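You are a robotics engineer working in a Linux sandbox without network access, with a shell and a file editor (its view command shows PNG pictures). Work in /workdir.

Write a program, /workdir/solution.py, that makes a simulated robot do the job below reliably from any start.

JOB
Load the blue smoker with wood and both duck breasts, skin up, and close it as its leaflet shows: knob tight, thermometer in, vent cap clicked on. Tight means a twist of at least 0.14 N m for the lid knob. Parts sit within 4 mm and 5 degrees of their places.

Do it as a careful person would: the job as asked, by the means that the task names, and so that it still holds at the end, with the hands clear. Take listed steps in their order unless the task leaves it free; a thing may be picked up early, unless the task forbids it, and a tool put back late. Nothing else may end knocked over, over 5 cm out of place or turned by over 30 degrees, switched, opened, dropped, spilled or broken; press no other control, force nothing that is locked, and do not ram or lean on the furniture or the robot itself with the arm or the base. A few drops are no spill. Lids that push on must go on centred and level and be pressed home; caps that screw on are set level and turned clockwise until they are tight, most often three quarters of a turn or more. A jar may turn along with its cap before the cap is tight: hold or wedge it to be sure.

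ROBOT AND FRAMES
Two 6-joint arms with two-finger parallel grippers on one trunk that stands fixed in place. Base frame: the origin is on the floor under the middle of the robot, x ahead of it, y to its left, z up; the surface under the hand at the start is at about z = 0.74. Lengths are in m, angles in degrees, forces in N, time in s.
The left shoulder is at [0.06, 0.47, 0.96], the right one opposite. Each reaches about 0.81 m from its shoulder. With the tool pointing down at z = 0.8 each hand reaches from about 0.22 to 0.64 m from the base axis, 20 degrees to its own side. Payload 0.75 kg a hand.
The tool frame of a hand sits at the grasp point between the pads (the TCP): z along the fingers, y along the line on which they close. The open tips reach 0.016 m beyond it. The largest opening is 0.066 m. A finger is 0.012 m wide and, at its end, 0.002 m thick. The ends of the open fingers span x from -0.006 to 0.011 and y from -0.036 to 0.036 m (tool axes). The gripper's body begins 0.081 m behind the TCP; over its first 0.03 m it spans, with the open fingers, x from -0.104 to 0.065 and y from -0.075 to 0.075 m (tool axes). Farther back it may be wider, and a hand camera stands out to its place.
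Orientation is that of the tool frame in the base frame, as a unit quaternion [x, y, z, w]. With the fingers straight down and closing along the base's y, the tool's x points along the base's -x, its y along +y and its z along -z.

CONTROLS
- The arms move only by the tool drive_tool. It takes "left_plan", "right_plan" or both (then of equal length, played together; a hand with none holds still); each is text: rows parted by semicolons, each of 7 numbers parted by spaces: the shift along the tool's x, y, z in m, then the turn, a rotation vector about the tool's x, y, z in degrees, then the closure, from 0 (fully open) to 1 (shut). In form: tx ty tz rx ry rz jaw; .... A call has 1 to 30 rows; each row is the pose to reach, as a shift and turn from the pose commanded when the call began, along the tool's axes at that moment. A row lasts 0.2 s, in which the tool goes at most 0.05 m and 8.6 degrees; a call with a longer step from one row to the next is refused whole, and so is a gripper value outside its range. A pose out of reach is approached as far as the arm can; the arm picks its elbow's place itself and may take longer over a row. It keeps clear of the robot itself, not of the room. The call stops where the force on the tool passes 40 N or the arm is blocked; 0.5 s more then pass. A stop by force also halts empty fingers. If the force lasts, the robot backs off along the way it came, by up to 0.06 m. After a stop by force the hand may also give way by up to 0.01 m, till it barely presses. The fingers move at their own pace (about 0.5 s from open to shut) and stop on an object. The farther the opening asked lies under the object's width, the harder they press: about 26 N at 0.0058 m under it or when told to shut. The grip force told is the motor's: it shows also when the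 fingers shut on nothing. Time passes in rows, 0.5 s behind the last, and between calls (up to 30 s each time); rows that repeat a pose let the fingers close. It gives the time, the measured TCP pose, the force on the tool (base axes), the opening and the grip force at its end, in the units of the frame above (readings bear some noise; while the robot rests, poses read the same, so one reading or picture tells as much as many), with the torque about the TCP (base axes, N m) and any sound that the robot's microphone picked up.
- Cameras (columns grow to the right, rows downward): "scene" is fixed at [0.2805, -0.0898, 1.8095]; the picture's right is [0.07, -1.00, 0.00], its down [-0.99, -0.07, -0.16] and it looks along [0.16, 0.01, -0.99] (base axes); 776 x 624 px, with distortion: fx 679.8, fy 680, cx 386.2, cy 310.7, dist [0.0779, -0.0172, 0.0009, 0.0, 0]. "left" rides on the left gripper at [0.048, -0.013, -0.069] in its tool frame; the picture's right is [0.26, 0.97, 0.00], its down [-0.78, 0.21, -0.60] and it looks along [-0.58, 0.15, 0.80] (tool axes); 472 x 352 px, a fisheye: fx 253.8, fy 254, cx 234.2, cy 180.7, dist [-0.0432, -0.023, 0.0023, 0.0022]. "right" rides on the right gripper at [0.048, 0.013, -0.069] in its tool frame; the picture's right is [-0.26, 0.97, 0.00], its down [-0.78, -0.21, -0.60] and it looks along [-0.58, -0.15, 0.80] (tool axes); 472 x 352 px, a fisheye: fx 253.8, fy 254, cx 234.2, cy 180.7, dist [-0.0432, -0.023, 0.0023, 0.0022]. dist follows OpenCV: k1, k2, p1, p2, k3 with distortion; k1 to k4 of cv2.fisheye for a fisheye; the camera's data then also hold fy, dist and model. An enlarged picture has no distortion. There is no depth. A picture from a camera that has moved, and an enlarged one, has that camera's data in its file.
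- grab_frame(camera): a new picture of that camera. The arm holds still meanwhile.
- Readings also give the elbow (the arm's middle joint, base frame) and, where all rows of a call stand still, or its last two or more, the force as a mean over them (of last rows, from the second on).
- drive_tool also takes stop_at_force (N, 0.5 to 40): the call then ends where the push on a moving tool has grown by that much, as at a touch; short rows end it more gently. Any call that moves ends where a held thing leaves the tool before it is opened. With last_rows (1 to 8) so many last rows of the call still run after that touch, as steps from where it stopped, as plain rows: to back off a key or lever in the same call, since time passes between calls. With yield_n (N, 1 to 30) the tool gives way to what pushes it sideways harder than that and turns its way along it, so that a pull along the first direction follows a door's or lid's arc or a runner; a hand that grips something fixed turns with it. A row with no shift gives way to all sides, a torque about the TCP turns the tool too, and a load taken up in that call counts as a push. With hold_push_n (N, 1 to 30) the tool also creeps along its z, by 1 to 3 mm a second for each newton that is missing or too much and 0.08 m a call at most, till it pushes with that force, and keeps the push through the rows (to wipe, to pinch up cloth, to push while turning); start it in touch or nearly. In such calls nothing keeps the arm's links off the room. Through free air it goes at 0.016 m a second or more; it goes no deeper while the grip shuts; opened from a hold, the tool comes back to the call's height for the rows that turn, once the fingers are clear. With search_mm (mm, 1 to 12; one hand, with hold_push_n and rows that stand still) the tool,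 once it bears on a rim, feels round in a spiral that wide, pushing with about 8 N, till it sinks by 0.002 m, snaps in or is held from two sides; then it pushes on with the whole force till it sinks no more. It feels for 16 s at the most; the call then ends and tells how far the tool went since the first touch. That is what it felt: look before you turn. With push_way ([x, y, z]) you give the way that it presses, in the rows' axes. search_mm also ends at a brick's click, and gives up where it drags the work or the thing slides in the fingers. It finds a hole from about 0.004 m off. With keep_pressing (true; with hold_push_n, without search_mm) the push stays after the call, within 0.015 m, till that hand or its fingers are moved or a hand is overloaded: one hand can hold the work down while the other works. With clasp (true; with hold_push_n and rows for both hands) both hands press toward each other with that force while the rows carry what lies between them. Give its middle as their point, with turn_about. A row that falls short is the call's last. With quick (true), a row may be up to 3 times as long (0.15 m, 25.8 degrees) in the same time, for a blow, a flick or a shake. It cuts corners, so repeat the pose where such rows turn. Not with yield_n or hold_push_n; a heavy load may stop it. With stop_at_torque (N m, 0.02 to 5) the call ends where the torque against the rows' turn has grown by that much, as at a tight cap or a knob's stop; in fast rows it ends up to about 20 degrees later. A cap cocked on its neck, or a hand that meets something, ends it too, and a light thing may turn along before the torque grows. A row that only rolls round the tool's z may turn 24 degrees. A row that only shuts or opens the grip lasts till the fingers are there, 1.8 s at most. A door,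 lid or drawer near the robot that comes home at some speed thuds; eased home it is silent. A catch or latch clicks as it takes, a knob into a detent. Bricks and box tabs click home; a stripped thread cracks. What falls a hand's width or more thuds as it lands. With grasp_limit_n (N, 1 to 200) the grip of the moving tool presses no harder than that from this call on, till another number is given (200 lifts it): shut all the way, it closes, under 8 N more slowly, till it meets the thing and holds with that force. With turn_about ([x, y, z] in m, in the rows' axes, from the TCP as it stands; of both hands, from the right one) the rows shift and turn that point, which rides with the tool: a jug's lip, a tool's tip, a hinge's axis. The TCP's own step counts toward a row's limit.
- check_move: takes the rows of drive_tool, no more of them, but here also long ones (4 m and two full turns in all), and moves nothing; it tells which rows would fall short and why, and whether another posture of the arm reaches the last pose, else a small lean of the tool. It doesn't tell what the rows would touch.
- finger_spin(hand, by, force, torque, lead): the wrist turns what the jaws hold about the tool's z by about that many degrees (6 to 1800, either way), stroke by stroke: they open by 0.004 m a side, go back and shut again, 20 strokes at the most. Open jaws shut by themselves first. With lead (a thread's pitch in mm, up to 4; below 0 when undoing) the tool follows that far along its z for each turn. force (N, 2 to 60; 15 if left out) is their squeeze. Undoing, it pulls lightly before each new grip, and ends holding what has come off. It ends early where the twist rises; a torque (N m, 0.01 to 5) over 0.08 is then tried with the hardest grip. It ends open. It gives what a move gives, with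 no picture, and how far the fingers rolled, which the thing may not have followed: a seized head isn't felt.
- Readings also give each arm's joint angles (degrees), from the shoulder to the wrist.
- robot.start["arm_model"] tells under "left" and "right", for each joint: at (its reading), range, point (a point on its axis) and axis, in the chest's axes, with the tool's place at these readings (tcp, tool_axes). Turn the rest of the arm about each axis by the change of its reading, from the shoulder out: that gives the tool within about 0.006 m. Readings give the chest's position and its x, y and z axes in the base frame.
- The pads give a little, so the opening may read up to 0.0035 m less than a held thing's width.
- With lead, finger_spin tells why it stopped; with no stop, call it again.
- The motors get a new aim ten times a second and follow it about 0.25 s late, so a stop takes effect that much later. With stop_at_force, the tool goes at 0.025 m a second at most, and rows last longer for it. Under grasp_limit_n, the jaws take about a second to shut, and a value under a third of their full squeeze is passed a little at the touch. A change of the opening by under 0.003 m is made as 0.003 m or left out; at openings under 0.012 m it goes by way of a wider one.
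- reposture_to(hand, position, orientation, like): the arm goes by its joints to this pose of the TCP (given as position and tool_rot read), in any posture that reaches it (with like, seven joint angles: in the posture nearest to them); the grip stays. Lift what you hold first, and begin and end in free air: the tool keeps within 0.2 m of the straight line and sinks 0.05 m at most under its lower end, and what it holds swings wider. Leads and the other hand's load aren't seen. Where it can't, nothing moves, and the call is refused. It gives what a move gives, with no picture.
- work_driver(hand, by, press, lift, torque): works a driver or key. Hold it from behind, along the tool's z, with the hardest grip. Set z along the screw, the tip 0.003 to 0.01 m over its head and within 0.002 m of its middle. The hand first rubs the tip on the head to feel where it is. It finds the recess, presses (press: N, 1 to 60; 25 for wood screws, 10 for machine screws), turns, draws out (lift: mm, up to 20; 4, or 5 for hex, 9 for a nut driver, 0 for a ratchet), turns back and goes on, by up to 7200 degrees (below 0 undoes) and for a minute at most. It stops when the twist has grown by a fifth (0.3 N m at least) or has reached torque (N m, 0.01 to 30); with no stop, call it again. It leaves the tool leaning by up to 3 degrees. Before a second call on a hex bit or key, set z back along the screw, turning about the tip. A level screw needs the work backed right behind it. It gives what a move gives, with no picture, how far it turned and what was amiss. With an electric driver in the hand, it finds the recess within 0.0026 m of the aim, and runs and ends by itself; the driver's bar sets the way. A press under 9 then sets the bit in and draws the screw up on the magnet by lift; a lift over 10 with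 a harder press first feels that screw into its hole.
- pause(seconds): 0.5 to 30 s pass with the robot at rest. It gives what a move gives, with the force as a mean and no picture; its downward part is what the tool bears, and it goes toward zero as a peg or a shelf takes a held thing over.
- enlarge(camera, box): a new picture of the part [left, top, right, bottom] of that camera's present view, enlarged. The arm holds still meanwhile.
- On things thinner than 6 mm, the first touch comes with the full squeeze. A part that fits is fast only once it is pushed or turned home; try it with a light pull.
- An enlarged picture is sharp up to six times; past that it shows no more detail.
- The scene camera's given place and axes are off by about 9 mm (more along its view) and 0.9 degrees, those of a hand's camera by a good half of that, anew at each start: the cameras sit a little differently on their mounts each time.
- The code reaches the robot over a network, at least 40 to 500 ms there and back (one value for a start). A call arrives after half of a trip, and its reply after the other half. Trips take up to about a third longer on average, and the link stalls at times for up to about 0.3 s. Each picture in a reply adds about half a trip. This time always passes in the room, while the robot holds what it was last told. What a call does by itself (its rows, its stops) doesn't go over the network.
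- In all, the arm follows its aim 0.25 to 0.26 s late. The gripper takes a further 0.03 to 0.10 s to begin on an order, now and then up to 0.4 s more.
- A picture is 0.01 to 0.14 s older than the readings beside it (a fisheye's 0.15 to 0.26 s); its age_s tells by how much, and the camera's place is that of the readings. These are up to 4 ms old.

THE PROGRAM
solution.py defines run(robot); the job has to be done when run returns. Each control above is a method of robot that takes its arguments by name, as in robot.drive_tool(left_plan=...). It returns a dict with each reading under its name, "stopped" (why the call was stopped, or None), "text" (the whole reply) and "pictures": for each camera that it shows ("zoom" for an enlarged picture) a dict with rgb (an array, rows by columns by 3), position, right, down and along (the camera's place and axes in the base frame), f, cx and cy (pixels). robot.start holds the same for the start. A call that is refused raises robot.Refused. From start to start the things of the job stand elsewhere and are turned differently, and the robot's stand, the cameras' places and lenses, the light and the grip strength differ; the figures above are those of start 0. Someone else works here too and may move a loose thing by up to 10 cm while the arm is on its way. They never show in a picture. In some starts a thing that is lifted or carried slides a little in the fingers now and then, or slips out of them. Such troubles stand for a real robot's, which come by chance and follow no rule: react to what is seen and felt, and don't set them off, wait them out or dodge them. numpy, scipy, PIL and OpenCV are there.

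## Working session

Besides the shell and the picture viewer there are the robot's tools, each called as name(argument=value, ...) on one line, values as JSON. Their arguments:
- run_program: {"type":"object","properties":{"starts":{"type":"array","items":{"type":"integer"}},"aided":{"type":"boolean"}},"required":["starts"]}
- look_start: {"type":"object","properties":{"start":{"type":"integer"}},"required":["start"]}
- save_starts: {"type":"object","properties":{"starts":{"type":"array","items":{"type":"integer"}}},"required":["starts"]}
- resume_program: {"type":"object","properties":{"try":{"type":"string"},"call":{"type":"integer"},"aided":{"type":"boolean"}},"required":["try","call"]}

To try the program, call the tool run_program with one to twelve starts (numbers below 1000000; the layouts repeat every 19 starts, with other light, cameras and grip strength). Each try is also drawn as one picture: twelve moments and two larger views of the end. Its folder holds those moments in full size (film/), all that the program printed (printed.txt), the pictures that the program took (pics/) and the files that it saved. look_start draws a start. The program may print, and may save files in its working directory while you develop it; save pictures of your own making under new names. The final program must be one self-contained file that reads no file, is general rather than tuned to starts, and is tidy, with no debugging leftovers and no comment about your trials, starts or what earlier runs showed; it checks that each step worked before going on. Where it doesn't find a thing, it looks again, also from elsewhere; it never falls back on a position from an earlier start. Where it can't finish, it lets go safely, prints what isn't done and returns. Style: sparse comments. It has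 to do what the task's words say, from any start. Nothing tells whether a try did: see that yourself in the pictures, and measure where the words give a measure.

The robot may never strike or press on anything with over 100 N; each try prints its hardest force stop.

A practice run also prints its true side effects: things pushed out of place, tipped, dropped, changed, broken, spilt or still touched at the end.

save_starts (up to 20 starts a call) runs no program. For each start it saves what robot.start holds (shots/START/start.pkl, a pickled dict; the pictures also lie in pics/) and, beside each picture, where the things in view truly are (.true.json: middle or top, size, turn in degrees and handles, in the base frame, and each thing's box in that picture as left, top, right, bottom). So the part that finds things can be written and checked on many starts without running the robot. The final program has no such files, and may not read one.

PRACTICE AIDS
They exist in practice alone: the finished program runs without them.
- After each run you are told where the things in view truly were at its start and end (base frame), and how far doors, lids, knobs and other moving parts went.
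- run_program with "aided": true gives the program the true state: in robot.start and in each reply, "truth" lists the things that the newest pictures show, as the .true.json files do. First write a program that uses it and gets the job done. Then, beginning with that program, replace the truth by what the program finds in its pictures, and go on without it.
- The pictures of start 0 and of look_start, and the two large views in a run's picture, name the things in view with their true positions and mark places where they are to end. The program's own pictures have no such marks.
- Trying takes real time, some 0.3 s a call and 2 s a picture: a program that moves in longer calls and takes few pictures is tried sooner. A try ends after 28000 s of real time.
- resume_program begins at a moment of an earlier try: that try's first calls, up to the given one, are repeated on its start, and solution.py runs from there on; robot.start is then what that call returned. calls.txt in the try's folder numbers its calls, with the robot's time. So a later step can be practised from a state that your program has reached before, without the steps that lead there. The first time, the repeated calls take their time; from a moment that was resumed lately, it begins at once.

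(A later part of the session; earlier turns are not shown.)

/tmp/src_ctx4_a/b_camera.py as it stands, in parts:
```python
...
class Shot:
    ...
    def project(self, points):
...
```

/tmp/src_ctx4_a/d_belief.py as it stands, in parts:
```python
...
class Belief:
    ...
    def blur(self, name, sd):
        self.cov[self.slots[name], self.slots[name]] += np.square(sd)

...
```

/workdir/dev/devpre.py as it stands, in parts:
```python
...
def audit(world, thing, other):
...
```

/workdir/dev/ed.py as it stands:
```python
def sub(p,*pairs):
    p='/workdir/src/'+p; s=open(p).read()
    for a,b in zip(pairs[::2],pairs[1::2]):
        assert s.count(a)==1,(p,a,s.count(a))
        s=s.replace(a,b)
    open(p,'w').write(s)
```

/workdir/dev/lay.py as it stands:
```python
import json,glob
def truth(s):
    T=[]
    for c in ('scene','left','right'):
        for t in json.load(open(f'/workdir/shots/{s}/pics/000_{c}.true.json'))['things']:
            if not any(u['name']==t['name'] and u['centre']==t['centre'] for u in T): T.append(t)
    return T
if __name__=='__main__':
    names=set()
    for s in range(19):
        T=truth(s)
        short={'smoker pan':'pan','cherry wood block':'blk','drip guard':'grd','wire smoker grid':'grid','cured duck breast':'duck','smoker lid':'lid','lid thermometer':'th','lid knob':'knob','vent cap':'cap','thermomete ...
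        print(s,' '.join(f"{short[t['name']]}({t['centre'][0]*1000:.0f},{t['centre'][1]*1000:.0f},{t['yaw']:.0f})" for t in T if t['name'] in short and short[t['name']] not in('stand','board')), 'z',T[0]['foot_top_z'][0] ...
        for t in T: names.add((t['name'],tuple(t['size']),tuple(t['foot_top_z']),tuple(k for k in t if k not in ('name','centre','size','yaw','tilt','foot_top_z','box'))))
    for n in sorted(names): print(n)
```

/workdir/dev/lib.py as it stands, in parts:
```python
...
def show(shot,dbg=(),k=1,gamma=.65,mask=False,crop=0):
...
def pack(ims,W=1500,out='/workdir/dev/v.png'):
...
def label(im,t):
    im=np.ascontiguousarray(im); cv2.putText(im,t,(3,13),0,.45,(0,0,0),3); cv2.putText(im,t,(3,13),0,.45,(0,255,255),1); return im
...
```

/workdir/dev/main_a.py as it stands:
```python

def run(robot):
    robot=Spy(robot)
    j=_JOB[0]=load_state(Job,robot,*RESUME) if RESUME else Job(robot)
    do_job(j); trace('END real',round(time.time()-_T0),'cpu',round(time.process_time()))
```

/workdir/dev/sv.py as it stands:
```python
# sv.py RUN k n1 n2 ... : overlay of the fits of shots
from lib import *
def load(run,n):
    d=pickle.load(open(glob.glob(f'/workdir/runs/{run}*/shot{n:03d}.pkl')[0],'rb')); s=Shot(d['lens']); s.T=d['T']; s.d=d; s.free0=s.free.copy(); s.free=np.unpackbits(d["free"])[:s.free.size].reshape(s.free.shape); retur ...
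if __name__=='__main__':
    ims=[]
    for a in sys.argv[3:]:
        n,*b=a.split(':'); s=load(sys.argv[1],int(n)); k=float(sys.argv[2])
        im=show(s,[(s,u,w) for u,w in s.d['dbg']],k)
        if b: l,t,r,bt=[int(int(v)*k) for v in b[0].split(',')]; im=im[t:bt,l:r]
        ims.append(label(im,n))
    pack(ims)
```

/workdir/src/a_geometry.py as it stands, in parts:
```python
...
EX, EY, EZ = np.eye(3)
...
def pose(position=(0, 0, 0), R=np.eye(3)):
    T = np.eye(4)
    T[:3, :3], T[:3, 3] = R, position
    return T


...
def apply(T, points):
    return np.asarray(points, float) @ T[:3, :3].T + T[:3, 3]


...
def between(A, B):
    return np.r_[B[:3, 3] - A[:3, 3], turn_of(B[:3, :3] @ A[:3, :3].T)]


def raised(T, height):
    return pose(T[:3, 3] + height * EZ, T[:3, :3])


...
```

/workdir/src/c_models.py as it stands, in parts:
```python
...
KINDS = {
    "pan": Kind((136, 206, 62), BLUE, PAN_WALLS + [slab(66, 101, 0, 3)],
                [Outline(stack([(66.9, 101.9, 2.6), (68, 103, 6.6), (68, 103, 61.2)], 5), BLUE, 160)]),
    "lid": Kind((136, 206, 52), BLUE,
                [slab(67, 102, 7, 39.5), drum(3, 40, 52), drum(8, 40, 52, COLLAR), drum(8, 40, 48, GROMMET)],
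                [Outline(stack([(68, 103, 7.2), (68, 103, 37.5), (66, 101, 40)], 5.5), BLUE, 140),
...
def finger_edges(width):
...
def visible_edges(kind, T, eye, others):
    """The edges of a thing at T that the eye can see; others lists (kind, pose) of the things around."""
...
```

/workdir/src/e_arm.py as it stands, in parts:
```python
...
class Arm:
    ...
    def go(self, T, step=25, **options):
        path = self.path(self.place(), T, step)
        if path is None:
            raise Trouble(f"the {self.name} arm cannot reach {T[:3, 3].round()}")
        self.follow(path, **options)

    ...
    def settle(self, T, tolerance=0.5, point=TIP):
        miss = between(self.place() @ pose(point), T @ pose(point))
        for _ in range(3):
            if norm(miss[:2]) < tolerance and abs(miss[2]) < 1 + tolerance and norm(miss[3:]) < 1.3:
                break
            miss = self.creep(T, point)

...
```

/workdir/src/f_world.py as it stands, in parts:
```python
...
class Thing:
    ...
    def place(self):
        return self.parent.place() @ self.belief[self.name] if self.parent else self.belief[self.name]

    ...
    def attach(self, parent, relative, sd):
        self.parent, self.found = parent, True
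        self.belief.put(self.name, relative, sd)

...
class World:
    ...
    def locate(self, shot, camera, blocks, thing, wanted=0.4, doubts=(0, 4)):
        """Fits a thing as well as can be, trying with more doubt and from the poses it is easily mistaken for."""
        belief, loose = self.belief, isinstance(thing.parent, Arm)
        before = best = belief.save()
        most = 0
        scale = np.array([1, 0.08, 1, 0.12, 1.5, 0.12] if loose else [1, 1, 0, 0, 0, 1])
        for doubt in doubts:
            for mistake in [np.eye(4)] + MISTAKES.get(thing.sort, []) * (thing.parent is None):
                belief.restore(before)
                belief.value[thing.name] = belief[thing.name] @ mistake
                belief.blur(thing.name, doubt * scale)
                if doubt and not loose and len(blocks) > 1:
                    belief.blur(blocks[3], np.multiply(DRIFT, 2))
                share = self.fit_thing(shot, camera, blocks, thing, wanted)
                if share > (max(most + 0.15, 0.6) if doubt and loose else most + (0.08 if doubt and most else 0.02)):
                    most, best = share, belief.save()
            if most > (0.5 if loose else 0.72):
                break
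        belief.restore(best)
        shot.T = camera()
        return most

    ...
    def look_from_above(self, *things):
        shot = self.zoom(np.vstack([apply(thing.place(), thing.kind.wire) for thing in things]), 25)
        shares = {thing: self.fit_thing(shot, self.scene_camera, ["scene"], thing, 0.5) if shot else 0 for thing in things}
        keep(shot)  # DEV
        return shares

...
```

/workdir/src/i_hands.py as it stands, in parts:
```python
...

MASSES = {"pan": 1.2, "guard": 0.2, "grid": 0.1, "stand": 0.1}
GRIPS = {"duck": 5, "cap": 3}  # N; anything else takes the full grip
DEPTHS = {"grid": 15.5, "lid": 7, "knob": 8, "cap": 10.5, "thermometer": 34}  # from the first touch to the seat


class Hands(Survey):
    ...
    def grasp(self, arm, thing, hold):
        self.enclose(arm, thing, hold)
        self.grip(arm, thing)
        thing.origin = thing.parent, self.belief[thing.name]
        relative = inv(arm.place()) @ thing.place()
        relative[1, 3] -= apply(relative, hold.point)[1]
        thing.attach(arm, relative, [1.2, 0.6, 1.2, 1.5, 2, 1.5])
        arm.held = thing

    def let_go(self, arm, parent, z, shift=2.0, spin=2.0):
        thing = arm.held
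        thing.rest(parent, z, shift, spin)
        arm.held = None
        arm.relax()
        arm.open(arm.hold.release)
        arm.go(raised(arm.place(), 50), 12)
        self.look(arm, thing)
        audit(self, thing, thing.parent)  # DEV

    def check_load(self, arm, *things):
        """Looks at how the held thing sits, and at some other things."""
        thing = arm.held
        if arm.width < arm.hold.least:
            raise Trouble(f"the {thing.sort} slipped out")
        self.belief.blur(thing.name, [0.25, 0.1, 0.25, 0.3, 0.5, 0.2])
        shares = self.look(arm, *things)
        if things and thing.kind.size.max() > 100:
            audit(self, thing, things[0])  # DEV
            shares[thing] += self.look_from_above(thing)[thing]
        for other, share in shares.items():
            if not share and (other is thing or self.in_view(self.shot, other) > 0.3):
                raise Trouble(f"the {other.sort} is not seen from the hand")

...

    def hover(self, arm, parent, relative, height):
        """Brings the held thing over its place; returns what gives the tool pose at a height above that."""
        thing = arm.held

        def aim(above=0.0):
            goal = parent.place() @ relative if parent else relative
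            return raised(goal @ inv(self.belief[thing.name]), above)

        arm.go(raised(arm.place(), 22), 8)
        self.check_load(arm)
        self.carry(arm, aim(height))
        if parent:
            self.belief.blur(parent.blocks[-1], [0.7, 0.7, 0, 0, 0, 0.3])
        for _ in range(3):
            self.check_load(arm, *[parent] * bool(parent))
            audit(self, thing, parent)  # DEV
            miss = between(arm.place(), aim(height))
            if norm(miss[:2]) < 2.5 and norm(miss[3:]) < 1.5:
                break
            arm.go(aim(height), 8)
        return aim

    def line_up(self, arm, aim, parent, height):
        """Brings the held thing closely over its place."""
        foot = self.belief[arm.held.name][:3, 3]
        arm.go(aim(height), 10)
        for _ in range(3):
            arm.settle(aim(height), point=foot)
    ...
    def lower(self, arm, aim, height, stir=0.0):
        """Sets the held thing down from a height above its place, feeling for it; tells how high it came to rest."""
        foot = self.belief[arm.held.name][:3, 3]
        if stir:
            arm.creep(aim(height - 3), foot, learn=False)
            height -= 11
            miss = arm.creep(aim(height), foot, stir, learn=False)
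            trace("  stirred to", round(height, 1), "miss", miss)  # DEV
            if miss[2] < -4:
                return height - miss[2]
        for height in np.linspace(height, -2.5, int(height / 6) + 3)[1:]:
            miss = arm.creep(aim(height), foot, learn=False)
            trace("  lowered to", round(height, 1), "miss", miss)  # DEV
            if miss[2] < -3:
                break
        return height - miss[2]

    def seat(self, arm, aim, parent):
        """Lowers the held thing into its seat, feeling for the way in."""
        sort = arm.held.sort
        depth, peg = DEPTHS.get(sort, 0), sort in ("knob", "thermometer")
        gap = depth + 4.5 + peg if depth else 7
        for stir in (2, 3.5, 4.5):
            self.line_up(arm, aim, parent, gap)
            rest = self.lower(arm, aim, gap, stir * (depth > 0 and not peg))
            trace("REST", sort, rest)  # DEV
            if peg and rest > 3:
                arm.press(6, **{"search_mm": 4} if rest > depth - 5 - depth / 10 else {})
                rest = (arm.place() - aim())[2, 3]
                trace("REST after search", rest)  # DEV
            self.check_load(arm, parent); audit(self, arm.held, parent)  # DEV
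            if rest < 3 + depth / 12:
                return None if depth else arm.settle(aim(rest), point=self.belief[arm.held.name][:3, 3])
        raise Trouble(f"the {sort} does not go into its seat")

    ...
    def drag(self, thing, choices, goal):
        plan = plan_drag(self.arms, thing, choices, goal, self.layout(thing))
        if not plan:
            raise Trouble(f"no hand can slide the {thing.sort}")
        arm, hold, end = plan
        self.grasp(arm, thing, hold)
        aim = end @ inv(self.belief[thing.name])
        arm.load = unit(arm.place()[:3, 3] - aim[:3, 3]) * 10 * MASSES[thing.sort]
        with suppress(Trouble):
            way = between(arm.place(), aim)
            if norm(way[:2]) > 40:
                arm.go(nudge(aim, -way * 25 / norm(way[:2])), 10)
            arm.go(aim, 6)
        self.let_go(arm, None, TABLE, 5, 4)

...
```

```bash
cd /workdir; d=runs/030_start40; awk '$1>330 && $1<415' $d/trace.txt | grep -E "GRASP|AUDIT|zoom|look|fit guard|fit pan|REST|INSPECT|!!!" | sed -E 's/([0-9]\.[0-9])[0-9]+/\1/g; s/ +/ /g; s/ q .*//; s/tilt est.*true rel/rel/' | cut -c1-130 | head -70; cat runs/030_start40/printed.txt | head -20; cd dev; python3 lay.py | head -19
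```

```text
332 look left #109 at [320.1 173.8 806.7]
332 fit guard ok 0.7 75 [-0.3 -0.1 -0.8 0. 0. -0.1] sd [0.8 1.1 0.8 0.3 0.3 0.5]
341 look left #110 at [320.6 173. 787.8]
341 fit guard ok 0.7 67 [ 0.2 0.2 -0.4 0. 0. -0.1] sd [0.6 1.1 0.7 0.3 0.3 0.3]
341 AUDIT guard vs world err [-1.3 -5.3 0.6] yaw -0.3 tilt est 0.1 true 0 
344 look left #111 at [319.7 172.8 807.9]
344 fit guard ok 0.7 50 [-1.5 0. 0.7 -0.6 -1.1 -0.6] sd [0.7 1.3 1.3 2.1 1.5 1.5]
345 !!! the left arm stopped: stopped in row 6 (left hand): the held thing left the tool; the commanded pose is now the measured o
350 fit pan BAD 0.3 60 [-0.2 -0. -0.4 0. -0. 0. ] sd [0.4 0.5 1.6 0.2 0.2 0.2]
351 zoom #113
351 fit pan ok 0.8 133 [ 0. -0.3 1.2 -0. -0. 0. ] sd [0.4 0.5 1.6 0.2 0.2 0.2]
352 zoom #114
352 fit guard ok 0.7 130 [-1.6 -0.1 1.5 -0. -0. -0.9] sd [7.7 7.7 1.7 0.2 0.2 3.3]
353 zoom #115
353 fit pan ok 0.8 132 [ 0. -0.2 1. -0. -0. 0. ] sd [1.5 1.6 1.6 0.2 0.2 0.7]
353 INSPECT block 1 0.8 [ 2.1 -56.4 3.3] 2.1 0.3
353 AUDIT block 1 vs pan err [ 0.6 0.4 -0.2] yaw 0.7 rel [ 3. -57. 3.5] yaw 179.0
353 INSPECT block 2 0.8 [-1.2 55.4 3.5] 1.3 0.9
353 AUDIT block 2 vs pan err [ 0.4 -0.3 0. ] yaw -0.1 rel [-2. 55. 3.5] yaw -179.0
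353 INSPECT block 3 0.8 [ 0.2 -0.2 3.4] 0.3 1.6
353 AUDIT block 3 vs pan err [-0.2 0.8 -0.1] yaw -0.6 rel [ 1. -0. 3.5] yaw -1.0
353 GRASP guard left (270, -5, 0, 10) [314.5 176.4 740. ]
356 look left #116 at [315.5 172.1 915.4]
356 fit guard ok 0.8 130 [-1.4 1. 0.7 0. -0.1 0. ] sd [0.7 1.5 1.2 0.3 0.3 0.3]
356 fit pan ok 0.7 93 [-0.1 0.3 -1.7 0.3 -0.1 -0. ] sd [0.7 0.8 1.2 0.3 0.3 0.2]
358 look left #117 at [314.4 171.1 842.1]
358 fit pan ok 0.9 51 [-0. 0.6 0.1 -0.1 0. -0. ] sd [0.9 1. 1.1 0.3 0.3 0.2]
358 fit guard ok 0.8 90 [-0.8 -0.5 -0.8 -0.1 -0.2 0.1] sd [0.7 0.7 0.7 0.2 0.3 0.5]
360 look left #118 at [314.5 172.3 806.6]
360 fit guard ok 0.8 77 [-0.1 -0.6 -0.9 -0.1 -0.1 -0.2] sd [0.8 0.9 0.7 0.2 0.3 0.5]
366 look left #119 at [314.3 171.1 787.7]
366 fit guard ok 0.7 70 [ 0.1 -0.4 -0.5 -0.1 -0.1 -0. ] sd [0.6 0.7 0.6 0.2 0.2 0.3]
366 AUDIT guard vs world err [-1.3 0.1 0.5] yaw -0.0 tilt est 0.1 true 0 
369 look left #120 at [313.4 173.6 806.3]
369 fit guard ok 0.6 48 [ 1. -0. -0.8 -1.3 1.6 -1.2] sd [0.7 1.3 1.3 2.1 1.5 1.5]
373 look left #121 at [295.4 -28.3 861. ]
373 fit guard ok 0.3 28 [-0.1 -0.1 -0.4 -0.1 -0.2 -0. ] sd [0.6 0.4 0.6 0.6 0.6 0.4]
373 fit guard ok 0.4 32 [-0. -0.3 0.2 -0.1 -0.8 -0.4] sd [4. 0.6 4. 0.8 6. 0.6]
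373 fit pan BAD 0.0 0 [0. 0. 0. 0. 0. 0.] sd [1. 1.1 1. 0.3 0.3 0.4]
373 fit pan BAD 0.0 0 [0. 0. 0. 0. 0. 0.] sd [4.7 4.7 2.2 0.6 0.6 4.1]
373 AUDIT guard vs pan err [-0.4 1.4 -0.7] yaw -2.0 rel [ 1. -0. 72.5] yaw 2.0
374 zoom #122
374 fit guard ok 0.6 35 [ 0.2 0.1 0.2 -0.1 0. 0.4] sd [0.8 0.9 1.9 0.5 0.5 0.4]
374 AUDIT guard vs pan err [-0.3 1.6 -0.5] yaw -1.6 rel [ 1. -0. 72.5] yaw 2.0
379 look left #123 at [296.2 -28.1 801. ]
379 fit guard BAD 0.2 21 [-0.1 -0.1 -0.1 -0.1 0. 0. ] sd [0.5 0.4 0.5 0.6 0.6 0.3]
379 fit guard ok 0.3 26 [-0.2 -0.3 0.1 0.2 -0.1 -0. ] sd [4. 0.5 4. 0.8 6. 0.6]
379 fit pan ok 0.5 27 [ 0.1 0.5 -0.3 -0. -0. 0. ] sd [1. 1. 0.8 0.3 0.3 0.4]
379 fit pan ok 0.7 39 [ 2.5 0.4 -0.2 0. -0.4 -0.6] sd [4.6 4.6 2.2 0.6 0.6 4. ]
379 AUDIT guard vs pan err [-2. 1.1 -1.5] yaw -0.4 rel [ 1. -0. 13.5] yaw 1.0
380 zoom #124
380 fit guard ok 0.9 48 [ 0.5 -0.7 -0.1 -0.1 -0.2 0.9] sd [1.9 2. 1.8 0.8 0.7 0.6]
380 AUDIT guard vs pan err [-2.2 1.1 -1.5] yaw -0.1 rel [ 1. -0. 13.5] yaw 1.0
384 look left #125 at [299. -28. 797.6]
384 fit guard ok 0.3 25 [-0.1 -0.1 -0.2 -0.1 0.2 0. ] sd [0.5 0.4 0.6 0.6 0.7 0.4]
384 fit guard ok 0.4 33 [ 0.2 -0.1 2.4 0.1 -1.4 0.1] sd [4. 0.5 4. 0.8 6. 0.6]
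384 fit pan ok 0.7 36 [-0.1 0.3 0. 0. -0.1 0. ] sd [1.4 0.5 0.6 0.4 0.3 0.5]
384 AUDIT guard vs pan err [-2.7 1.5 -0.9] yaw 0.2 rel [1. 3. 9.5] yaw 0.0
385 zoom #126
385 fit guard ok 0.8 50 [ 0.1 -0.2 -0. 0.1 -0. 0.1] sd [0.5 0.6 1.7 0.6 0.5 0.3]
385 AUDIT guard vs pan err [-2.7 1.4 -0.9] yaw 0.3 rel [1. 3. 9.5] yaw 0.0
388 REST guard 1.0
389 look left #127 at [298.7 -30. 793.4]
389 fit guard ok 0.4 30 [-0.1 -0.3 -0.3 -0.1 0. 0. ] sd [0.5 0.4 0.5 0.6 0.6 0.3]
389 fit guard ok 0.8 61 [-1.1 -0.9 1. -0.3 -0.7 -0.3] sd [4. 0.5 4. 0.7 6. 0.6]
389 fit pan ok 0.7 35 [-0.3 -0.1 -0.1 0. -0.1 0. ] sd [1.1 0.4 0.5 0.3 0.3 0.4]
389 AUDIT guard vs pan err [-3.9 0.8 -0.1] yaw -0.4 rel [3. 3. 5.5] yaw 0.0
390 zoom #128
390 fit guard ok 0.6 31 [ 1. 0. 0.6 -0.1 0.2 -0.2] sd [0.6 0.6 1.8 0.5 0.4 0.3]
390 AUDIT guard vs pan err [-3.2 0.9 0.1] yaw -0.5 rel [3. 3. 5.5] yaw 0.0
Setback: the block is not where it was.
Setback: the left arm stopped: stopped in row 6 (left hand): the held thing left the tool; the commanded pose is now the measured one.
The guard is 3.1 mm and 0.2 degrees off its place.
Setback: the guard is not seen from the hand.
Setback: the guard is not where it was.
Setback: the guard is not where it was.
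Setback: the guard is not where it was.
Not done: put in the guard, put in the grid, put in the duck, put in the duck, put in the lid, put in the knob, put in the cap, put in the thermometer, tighten the knob, click the cap on.
0 pan(594,-33,-82) blk(305,-28,-79) blk(445,-310,103) blk(440,-250,71) grd(597,-188,-90) grid(600,-352,-81) duck(428,173,-94) duck(424,29,-90) lid(596,158,-86) th(384,-121,-70) knob(378,-308,99) cap(397,-159,110) z 0.74
1 pan(591,65,-91) blk(470,-51,79) blk(352,-181,134) blk(369,-258,-73) grd(602,-86,-89) grid(544,-238,-87) duck(424,248,-104) duck(395,107,-100) lid(589,232,-89) th(398,-60,-85) knob(295,-261,142) cap(402,-100,95) z 0.74
2 pan(603,77,-92) blk(347,-1,99) blk(378,-324,-120) blk(277,-161,34) grd(570,-80,-86) grid(528,-241,-82) duck(432,269,-92) duck(431,125,-88) lid(600,255,90) th(406,-68,-60) knob(298,-283,64) cap(427,-103,120) z 0.74
3 pan(587,66,-88) blk(383,-210,-95) blk(330,-76,-69) blk(439,-209,155) grd(583,-99,-91) grid(599,-250,-88) duck(394,267,-85) duck(412,125,-81) lid(591,262,-96) th(441,-72,-107) knob(294,-327,175) cap(429,-110,73) z 0.74
4 pan(610,64,-88) blk(331,-5,-20) blk(519,-69,-132) blk(594,-58,55) grd(305,-191,-16) grid(571,-202,-94) duck(425,245,-89) duck(433,102,-85) lid(597,242,-92) th(431,-53,-85) knob(424,-285,83) cap(434,-93,95) z 0.74
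5 pan(599,115,-82) blk(339,116,110) blk(426,-236,125) blk(318,31,-24) grd(612,-48,-90) grid(592,-200,-91) duck(431,302,-92) duck(431,158,-88) lid(587,299,-87) th(421,24,-77) knob(325,-191,115) cap(430,-14,103) z 0.74
6 pan(589,183,-97) blk(375,-54,80) blk(431,106,125) blk(367,-139,-65) grd(608,16,-98) grid(606,-142,-87) duck(416,374,-93) duck(414,230,-89) lid(592,356,-87) th(426,38,-129) knob(344,-227,-109) cap(400,7,51) z 0.74
7 pan(596,69,-81) blk(358,-97,112) blk(451,-285,-169) blk(365,-152,63) grd(604,-93,-94) grid(599,-249,-85) duck(410,262,-93) duck(406,118,-89) lid(597,245,-90) th(426,-21,-90) knob(298,-74,-139) cap(425,-61,90) z 0.74
8 pan(586,-45,-91) blk(399,-71,2) blk(344,-223,157) blk(325,-124,43) grd(593,-188,-90) grid(592,-342,-84) duck(416,175,-93) duck(414,31,-89) lid(596,120,-89) th(449,-158,-97) knob(337,-286,-13) cap(444,-198,83) z 0.74
9 pan(587,174,-95) blk(433,-103,140) blk(326,55,137) blk(339,-156,-48) grd(582,-1,-90) grid(589,-149,-91) duck(401,362,-106) duck(367,222,-102) lid(605,365,-92) th(431,82,-86) knob(287,-75,-60) cap(434,43,94) z 0.74
10 pan(593,182,-91) blk(465,-1,74) blk(325,206,-179) blk(452,-198,-40) grd(599,24,-93) grid(620,-139,-95) duck(438,340,-93) duck(435,196,-89) lid(603,366,-92) th(389,66,-104) knob(373,-228,-172) cap(379,27,76) z 0.74
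11 pan(596,59,-92) blk(312,49,-174) blk(280,0,-4) blk(350,-242,172) grd(576,-100,-99) grid(549,-265,-90) duck(419,246,-95) duck(411,102,-91) lid(595,245,-77) th(427,-14,-92) knob(296,-327,75) cap(426,-54,88) z 0.74
12 pan(605,167,-89) blk(369,-54,169) blk(405,-194,-90) blk(340,-269,113) grd(604,16,-91) grid(615,-156,-95) duck(382,371,-84) duck(403,228,-80) lid(594,330,-84) th(457,40,-93) knob(275,119,153) cap(455,0,87) z 0.74
13 pan(604,157,-88) blk(426,-151,155) blk(356,-145,-119) blk(290,-219,53) grd(589,12,-91) grid(618,-152,-90) duck(383,341,-92) duck(382,197,-88) lid(594,328,-98) th(406,74,-60) knob(352,-46,-124) cap(426,39,120) z 0.74
14 pan(603,168,-93) blk(355,-147,88) blk(433,-37,-65) blk(329,-257,-77) grd(585,6,-95) grid(570,-152,-86) duck(399,337,-106) duck(365,197,-102) lid(587,355,-92) th(390,77,-61) knob(276,-31,84) cap(409,42,119) z 0.74
15 pan(599,66,-82) blk(312,-303,30) blk(396,-91,-89) blk(353,-224,93) grd(615,-94,-89) grid(607,-253,-90) duck(376,236,-83) duck(398,94,-79) lid(597,255,-89) th(466,-65,-107) knob(368,-162,-32) cap(455,-104,73) z 0.74
16 pan(606,178,-85) blk(413,-64,129) blk(328,-35,4) blk(327,-93,99) grd(600,13,-90) grid(570,-133,-92) duck(369,344,-85) duck(387,201,-81) lid(597,347,-92) th(418,40,-98) knob(289,28,68) cap(413,0,82) z 0.74
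17 pan(608,77,-90) blk(365,-125,10) blk(309,-303,-113) blk(444,-170,41) grd(611,-98,-81) grid(616,-251,91) duck(358,196,-93) duck(356,52,-89) lid(593,253,-99) th(439,-46,-99) knob(380,-258,130) cap(433,-86,81) z 0.74
18 pan(587,-32,-92) blk(336,23,103) blk(419,-367,-87) blk(431,-259,137) grd(597,-188,-90) grid(587,-348,-81) duck(431,152,-92) duck(431,8,-88) lid(590,167,-85) th(403,-147,-126) knob(305,-259,-52) cap(379,-179,54) z 0.74
```

```bash
cd /workdir/dev; python3 sv.py 030_start40 1 120 121 123 127 124 128
```

```text
(no output)
```

View /workdir/dev/v.png

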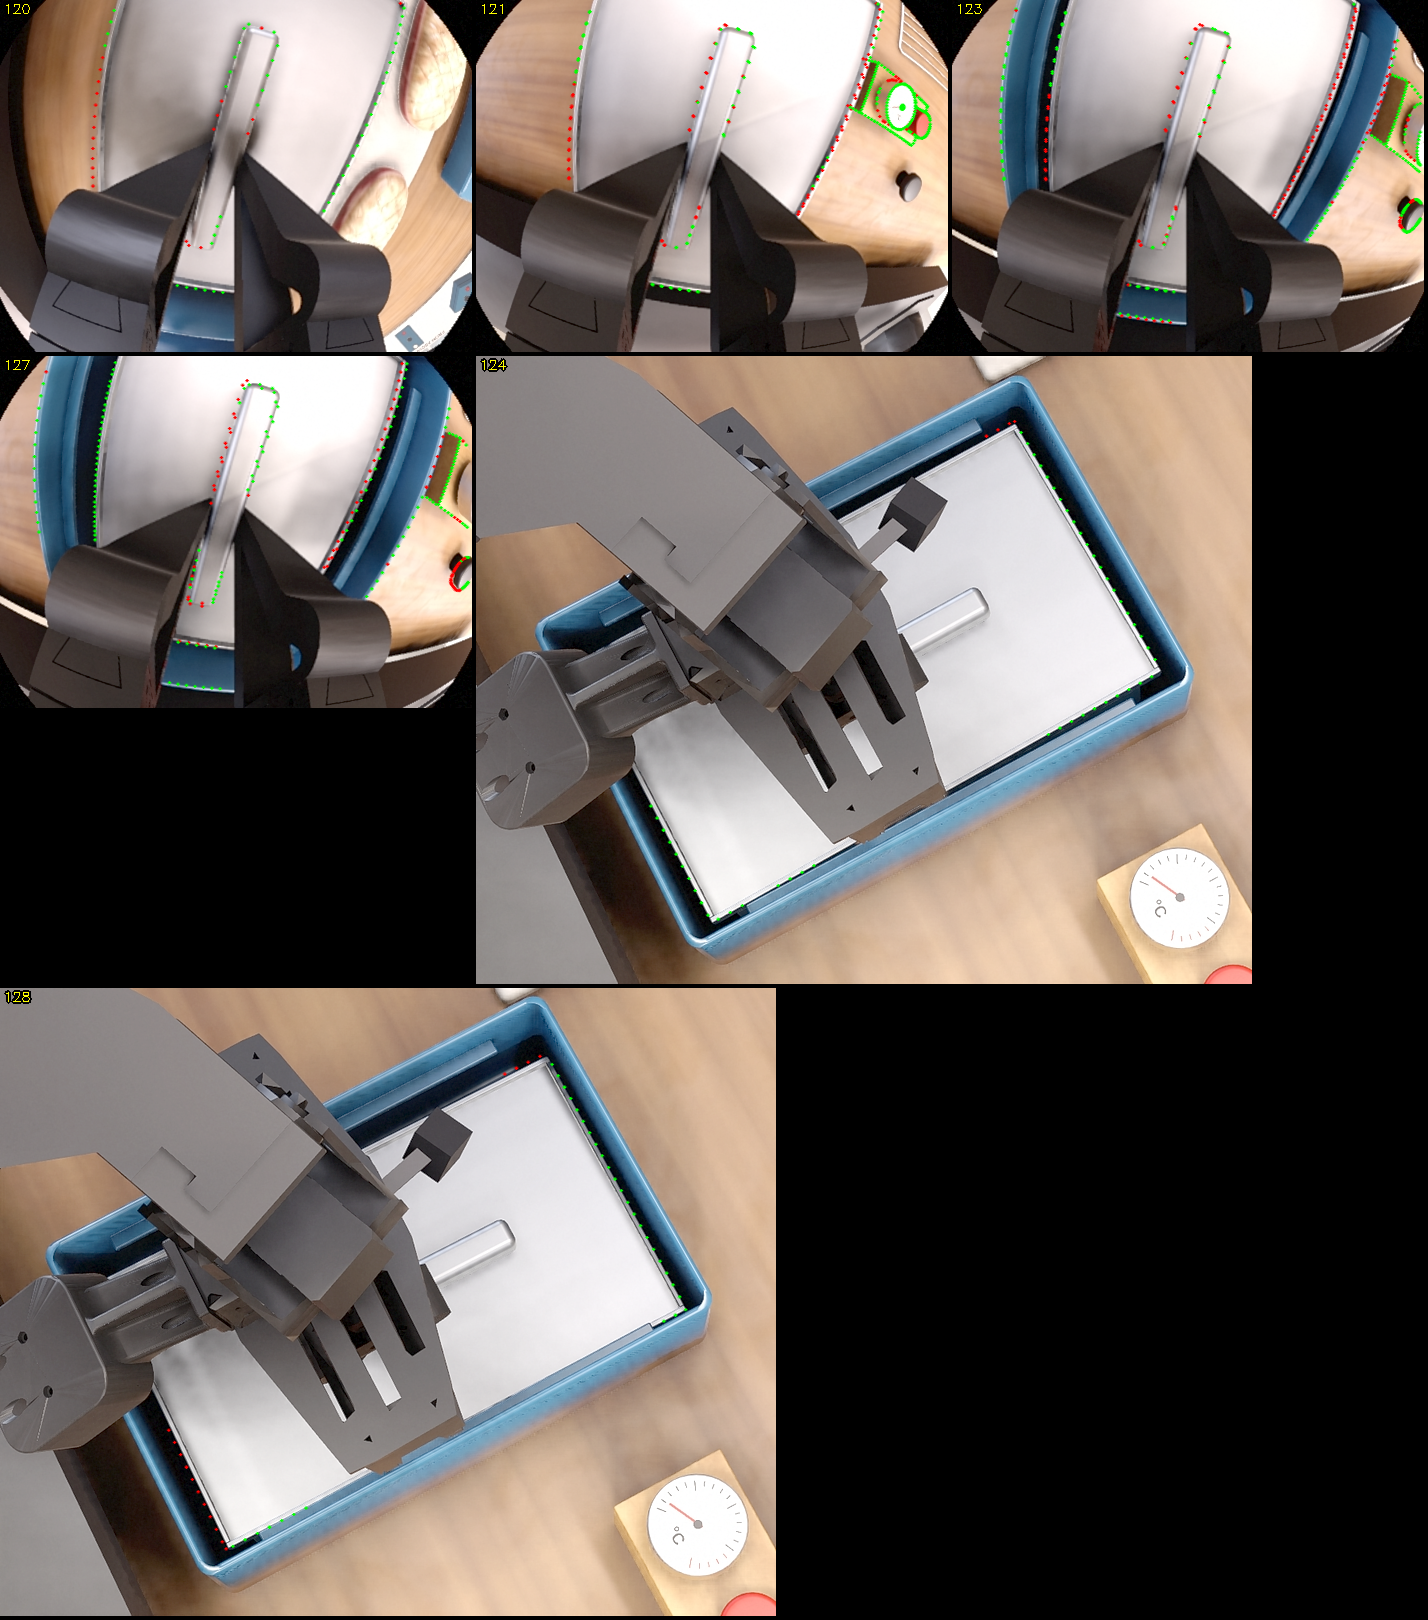

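```bash
cd /workdir/dev; grep -E "fit left" ../runs/030_start40/trace.txt | sed -E 's/([0-9]\.[0-9])[0-9]+/\1/g; s/ +/ /g' | cut -c1-110 | tail -6; cat > g1.py <<'E'
from sv import *
ims=[]
for run,n,ai in [('030_start40',116,0),('030_start40',119,0),('030_start40',120,0)]:
    s=load(run,n); q,w,T=s.d['arms'][ai]
    im=show(s,(),1.0*2)
    P=s.project(apply(T,finger_edges(w)[:,:3]))
    for p in P: cv2.circle(im,(int(p[0]*2+1),int(p[1]*2+1)),1,(0,255,255),-1)
    G=s.d['state']['guard'][1]
    for p in s.project(apply(G,visible_edges(KINDS['guard'],G,s.T[:3,3],[])[:,:3])): cv2.circle(im,(int(p[0]*2+1),int(p[1]*2+1)),1,(0,0,255),-1)
    print(w, between(np.eye(4),inv(T)@s.T)[:3], between(DOWN4:=pose(R=np.eye(3)),inv(G)@T)[:3], [ (t['centre'],t['yaw'],t['tilt']) for t in s.d['truth'] if t['name']=='drip guard'])
    ims.append(label(im[:560,130:880],str(n)))
pack(ims[1:],1600)
E
python3 g1.py
```

```text
56 fit left ok 0.6 64 [-5.5 6. 2.2 0.1 0.1 -0.1] sd [4. 4. 4. 0.4 0.4 0.4]
119 fit left ok 0.7 75 [-0.2 0.1 0.2 -0.1 0. -0. ] sd [0.4 0.2 0.4 0.2 0.3 0.3]
282 fit left ok 0.6 73 [0.1 0. 0.1 0. 0. 0. ] sd [0.2 0.2 0.4 0.2 0.2 0.3]
328 fit left BAD 0.4 42 [ 0. -0. -0. -0. -0. 0.] sd [0.2 0.2 0.3 0.2 0.2 0.3]
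356 fit left ok 0.7 72 [ 0. 0. 0.1 -0. 0. 0. ] sd [0.2 0.2 0.3 0.2 0.2 0.3]
66.0 [ 53.5  -7.  -68.3] [  0.4  -4.6 174.6] [([0.315, 0.176, 0.758], -1.0, 0)]
32.0 [ 53.5  -7.  -68.4] [ 0.6 -4.7 48. ] [([0.315, 0.176, 0.758], -1.0, 0)]
11.2 [ 53.4  -7.1 -68.5] [-2.  -5.9 48.6] [([0.318, 0.178, 0.776], -1.0, 0)]
```

View /workdir/dev/v.png

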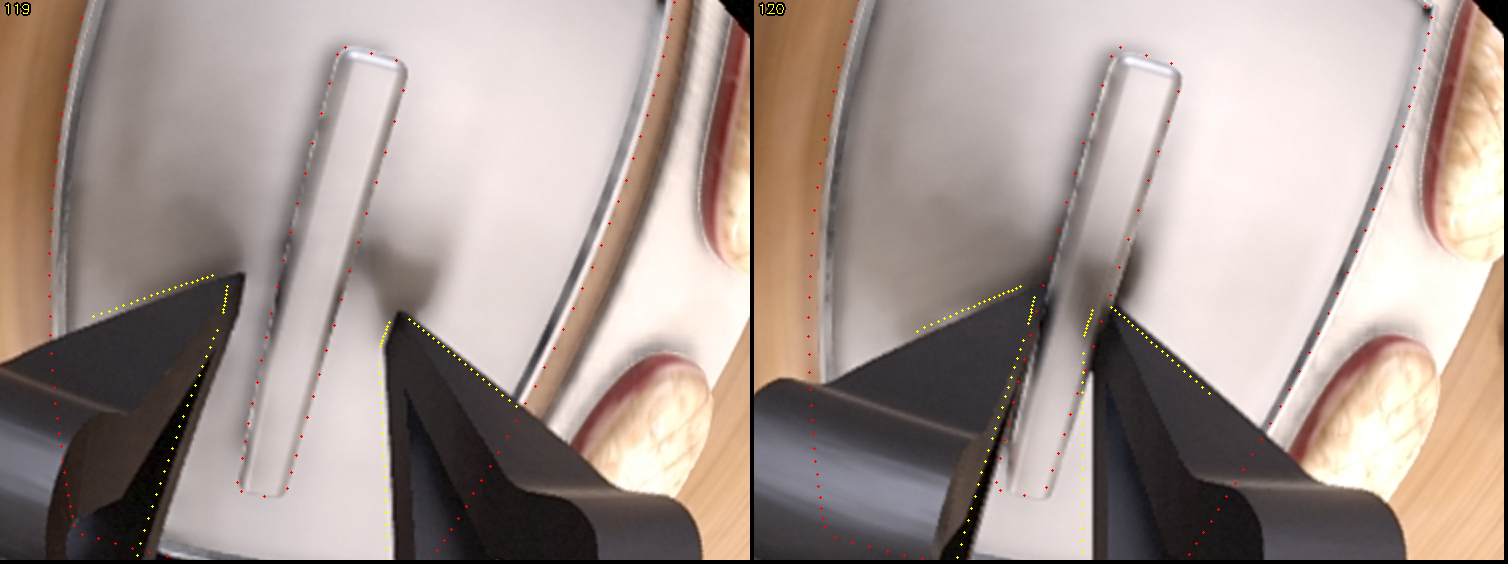

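```bash
cd /workdir; awk '$1>=392 && $1<=417' runs/029_start2/trace.txt | grep -E "play|miss|AUDIT" | sed -E 's/([0-9]\.[0-9])[0-9]+/\1/g; s/ +/ /g; s/tilt est.*true rel/rel/; s/ w [0-9].*//' | cut -c1-150; cat dev/m4.py | head -40
```

```text
392 AUDIT guard vs pan err [ 0.2 -0.3 -0.4] yaw 0.4 rel [ 0. 2. 10.5] yaw 0.0
393 play right 3 dev [-0.2 2.7 0.3 0.1 -0.2 -0.4] F [ 4.3 7.9 -7.6]
393 miss [-0.9 -0.9 0.2 -0.2 0.2 -0.3] q [-0. -0.1 0.1 0.1 0.3 0.2] way [0 1 0 0 0 0]
394 play right 3 dev [-0.2 2.6 0.3 0.2 0.5 0.1] F [-1.6 -3.6 -6.7]
394 miss [-0.2 -1.3 0.4 -0.4 0. -0.2] q [ 0. -0. -0. -0.2 0.4 0.3] way [0 1 0 1 1 1]
395 play right 3 dev [-0.1 2.6 0.3 -0.1 0.2 0.1] F [ 3.6 7.5 -7.3]
395 miss [ 0.6 1.4 0.5 0.2 -0.4 0.2] q [ 0.1 -0. -0.1 -0.3 -0.3 0. ] way [0 1 0 0 1 1]
396 AUDIT guard vs pan err [ 0.7 -0.3 -0.2] yaw 0.2 rel [-2. 0. 11.5] yaw 0.0
397 AUDIT guard vs pan err [ 0.9 -0.3 -0.2] yaw 0.2 rel [-2. 0. 11.5] yaw 0.0
398 play right 3 dev [ 0.2 2.6 0.3 -0.3 -0.3 0. ] F [ 3.2 7.7 -5.9]
398 miss [ 0.3 0.3 0.3 0. -0.2 0.3] q [ 0.1 -0. 0. -0.2 -0.1 -0.1] way [1 1 0 0 0 1]
399 play right 3 dev [ 0.2 2.5 0.2 -0.1 -0.1 -0.2] F [ 6. 12. -5.8]
399 miss [-0.3 -0.2 0.4 -0. 0.2 -0.3] q [-0. -0. -0. 0.2 0.2 0.2] way [1 1 0 0 0 0]
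400 play right 3 dev [-0. 0.8 0.2 -0.1 0.5 0.1] F [ -6.6 -12.1 1.9]
400 miss [ 1.3 -2.6 -2.5 -0.6 0.1 -0.1] q [-0.2 0.3 -0. -0.2 0.3 -0. ] way [1 0 0 1 1 1]
401 AUDIT guard vs pan err [ 0.2 0.2 -0.6] yaw 1.0 rel [3. 0.9 8.5] yaw -1.0
402 AUDIT guard vs pan err [ 0.2 0.1 -0.6] yaw 0.9 rel [3. 0.9 8.5] yaw -1.0
403 play right 4 dev [-0.2 0.9 0.2 -0.1 0.3 0. ] F [-0.8 -3.7 2. ]
403 miss [ 0.5 0.5 -0.1 0.2 -0.1 0.1] q [-0. 0. -0. 0. -0.2 -0.1] way [0 0 0 0 1 1]
403 lowered to 3.8 miss [-0.5 -0.7 -0.6 0.1 -0.1 -0.1]
404 play right 4 dev [-0.2 0.4 0.2 -0.1 0.2 -0.2] F [ 0.5 -0.8 3.5]
404 miss [ 0.7 2.2 3.4 0.6 -0.4 0.2] q [ 0.1 -0.4 0. -0. -0.3 -0.1] way [0 0 0 0 1 0]
404 lowered to 0.7 miss [-1. -2.7 -3.5 -0.3 0.2 -0.2]
405 AUDIT guard vs pan err [ 0.9 -0.2 0. ] yaw 0.2 rel [-3. 0.1 7.5] yaw 0.0
406 AUDIT guard vs pan err [ 0.9 -0.3 0. ] yaw 0.2 rel [-3. 0.1 7.5] yaw 0.0
407 play right 4 dev [ 0.1 2.6 0.3 -0.1 -0.1 -0.1] F [ 1.4 5.1 -6.6]
407 miss [-1.7 -2.9 -1.7 -0.4 0.3 -0.1] q [-0. -0.1 0.6 0. 0.1 0.1] way [1 1 0 0 0 0]
408 play right 4 dev [ 0.1 2.6 0.3 -0.1 0.2 0.3] F [ 6.9 12.5 -5.6]
408 miss [ 0.6 0.7 0. 0.2 -0.1 -0.1] q [-0. -0. 0. -0. -0.3 0.1] way [1 1 0 0 1 1]
409 play right 3 dev [ 0.1 2.7 0.4 -0.1 0.2 0.4] F [ 1.8 3.4 -7.4]
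409 miss [-1. -1.8 -1.3 -0.5 0.2 -0.1] q [ 0. 0.1 0.1 -0. 0.3 0.1] way [1 1 0 0 0 1]
410 play right 3 dev [0.1 2.7 0.4 0. 0.3 0.2] F [ 2. 4.3 -7.1]
410 miss [-0.1 0. 0.5 0. 0.1 0.1] q [-0. -0.1 -0. 0.1 0.1 -0.2] way [1 1 0 0 1 1]
411 AUDIT guard vs pan err [ 0.7 -0.2 -0.2] yaw 0.1 rel [-0. -1. 9.5] yaw 0.0
412 AUDIT guard vs pan err [ 0.8 -0.2 -0.2] yaw 0.1 rel [-0. -1. 9.5] yaw 0.0
413 play right 3 dev [ 0.1 0.7 0.3 -0.1 0.2 0.1] F [ -6.1 -11.5 0.8]
413 miss [ 0.7 0.8 1.8 0.2 -0.2 -0.1] q [ 0. -0.2 -0. -0.1 -0.1 0.2] way [1 0 0 0 1 0]
413 lowered to 3.8 miss [-0.8 -0.9 -1.8 -0.6 0.3 0.1]
414 play right 4 dev [ 0.1 0.6 0.3 -0.2 0.3 0.4] F [-3.9 -6.5 2.2]
414 miss [ 0.7 0.7 2.2 0.2 -0.2 -0.1] q [-0. -0.2 -0. -0.1 -0. 0.2] way [1 0 0 0 1 1]
414 lowered to 0.7 miss [-0.7 -0.9 -2.3 -0.5 0.3 0.2]
415 play right 3 dev [ 0.1 0.4 0.3 -0.2 0.1 0.3] F [-0.5 -2. 2.3]
415 miss [ 1.3 1.7 4.1 0.6 -0.4 -0.1] q [-0. -0.5 -0. -0. -0.2 0.1] way [1 0 0 0 1 1]
415 lowered to -2.5 miss [-1.5 -2.1 -4.2 -0.8 0.4 0.1]
416 AUDIT guard vs pan err [ 1.4 -0.1 -0.4] yaw 0.9 rel [-2. 0. 5.5] yaw -1.0
417 AUDIT guard vs pan err [ 1.3 -0.1 -0.4] yaw 0.9 rel [-2. 0. 5.5] yaw -1.0
from lib import *
np.set_printoptions(precision=2)
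rows={}
for f in sorted(glob.glob('/workdir/runs/02[89]*/moves.pkl')+glob.glob('/workdir/runs/03*/moves.pkl')):
    fh=open(f,'rb')
    while True:
        try: side,before,path,aims,q,way,asked,learn,held=pickle.load(fh)
        except EOFError: break
        if not learn or held=='pan': continue
        sc=np.ones(6); sc[1:3]=np.maximum(.2,joint_loads(side,q)[1:3]); tq=np.degrees(np.array([0,0,-1.])@jacobian(side,q)[:3])/1000
        for j in (1,2):
            if asked[j] and abs(path[-1]-before)[j]>1: rows.setdefault((held or '-',j,way[j]),[]).append(((q-aims[-1])[j]-LAG[j,way[j]]*sc[j])/tq[j])
for h in sorted({k[0] for k in rows}): print(h,[(j,w,len(rows[h,j,w]),round(float(np.median(rows[h,j,w])),2)) for j in (1,2) for w in (0,1) if (h,j,w) in rows])
```

```bash
cd /workdir/dev; cat ed.py; cat > e1.py <<'E'
from ed import sub
sub('f_world.py', "scale = np.array([1, 0.08, 1, 0.12, 1.5, 0.12] if loose else [1, 1, 0, 0, 0, 1])",
 "scale = np.array([1, 0.25, 1, 0.3, 1.5, 0.3] if loose else [1, 1, 0, 0, 0, 1])")
sub('i_hands.py',
'''MASSES = {"pan": 1.2, "guard": 0.2, "grid": 0.1, "stand": 0.1}
GRIPS = {"duck": 5, "cap": 3}  # N; anything else takes the full grip
DEPTHS = {"grid": 15.5, "lid": 7, "knob": 8, "cap": 10.5, "thermometer": 34}  # from the first touch to the seat
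''','''WEIGHTS = {"pan": 12, "lid": 4.6, "guard": 1.8, "duck": 1.6, "stand": 1.3, "grid": 0.7}  # N
GRIPS = {"duck": 5, "cap": 3}  # N; anything else takes the full grip
DEPTHS = {"guard": 17, "grid": 15.5, "lid": 7, "knob": 8, "cap": 10.5, "thermometer": 34}  # from first touch to seat
UNGUIDED, PEGS = ("block", "guard", "duck"), ("knob", "thermometer")
''',
"thing.attach(arm, relative, [1.2, 0.6, 1.2, 1.5, 2, 1.5])","thing.attach(arm, relative, [1.2, 1, 1.2, 1.5, 2, 1.5])",
'''            shares[thing] += self.look_from_above(thing)[thing]
''','''            self.belief.blur(thing.name, [1.5, 1.5, 0.3, 0, 0, 0.8])
            for other, share in self.look_from_above(*things, thing).items():
                shares[other] += share
''',
'''    def hover(self, arm, parent, relative, height):
        """Brings the held thing over its place; returns what gives the tool pose at a height above that."""
        thing = arm.held

        def aim(above=0.0):
            goal = parent.place() @ relative if parent else relative
            return raised(goal @ inv(self.belief[thing.name]), above)

        arm.go(raised(arm.place(), 22), 8)
''','''    def hover(self, arm, aim, parent, height):
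        """Lifts the held thing and brings it over its place."""
        thing = arm.held
        arm.load = -WEIGHTS.get(thing.sort, 0) * EZ
        arm.go(raised(arm.place(), 22), 8)
''',
'''            arm.go(aim(height), 8)
        return aim

    def line_up(self, arm, aim, parent, height):
        """Brings the held thing closely over its place."""
        foot = self.belief[arm.held.name][:3, 3]
        arm.go(aim(height), 10)
''','''            arm.go(aim(height), 8)

    def line_up(self, arm, aim, parent, height):
        """Brings the held thing closely over its place."""
        foot = self.belief[arm.held.name][:3, 3]
        if norm((aim(height) - arm.place())[:3, 3]) > 5:
            arm.go(aim(height), 10)
''',
"            if miss[2] < -3:\n                break","            if miss[2] < -4:\n                break",
'''        depth, peg = DEPTHS.get(sort, 0), sort in ("knob", "thermometer")
''','''        depth, peg = DEPTHS.get(sort, 0), sort in PEGS
''',
"stir * (depth > 0 and not peg))","stir * (sort not in PEGS + UNGUIDED))",
'''            self.check_load(arm, parent); audit(self, arm.held, parent)  # DEV
            if rest < 3 + depth / 12:
                return None if depth else arm.settle(aim(rest), point=self.belief[arm.held.name][:3, 3])
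''','''            if rest < 3.5 + depth / 12:
                if sort in UNGUIDED:
                    self.line_up(arm, aim, parent, max(rest, 0) + 0.5)
                return
''',
'''        if parent:
            top = max(parent.kind.size[2] + 15 - goal[2, 3], 20)
            self.seat(arm, self.hover(arm, parent, goal, top), parent)
        else:
            aim = self.hover(arm, None, goal, 22)
            arm.go(aim(7), 10)
''','''        thing = arm.held

        def aim(above=0.0):
            return raised((parent.place() @ goal if parent else goal) @ inv(self.belief[thing.name]), above)

        miss = between(arm.place(), aim())
        if parent and thing.sort in UNGUIDED and norm(miss[:3]) < 9 and norm(miss[3:]) < 12:
            self.check_load(arm, parent)
            self.line_up(arm, aim, parent, 2)
        elif parent:
            self.hover(arm, aim, parent, max(parent.kind.size[2] + 15 - goal[2, 3], 20))
            self.seat(arm, aim, parent)
        else:
            self.hover(arm, aim, None, 22)
            arm.go(aim(7), 10)
''',
"* 10 * MASSES[thing.sort]","* WEIGHTS[thing.sort]")
E
python3 e1.py; ./build.sh main_a.py
```

```text
def sub(p,*pairs):
    p='/workdir/src/'+p; s=open(p).read()
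    for a,b in zip(pairs[::2],pairs[1::2]):
        assert s.count(a)==1,(p,a,s.count(a))
        s=s.replace(a,b)
    open(p,'w').write(s)
1905 solution.py
```

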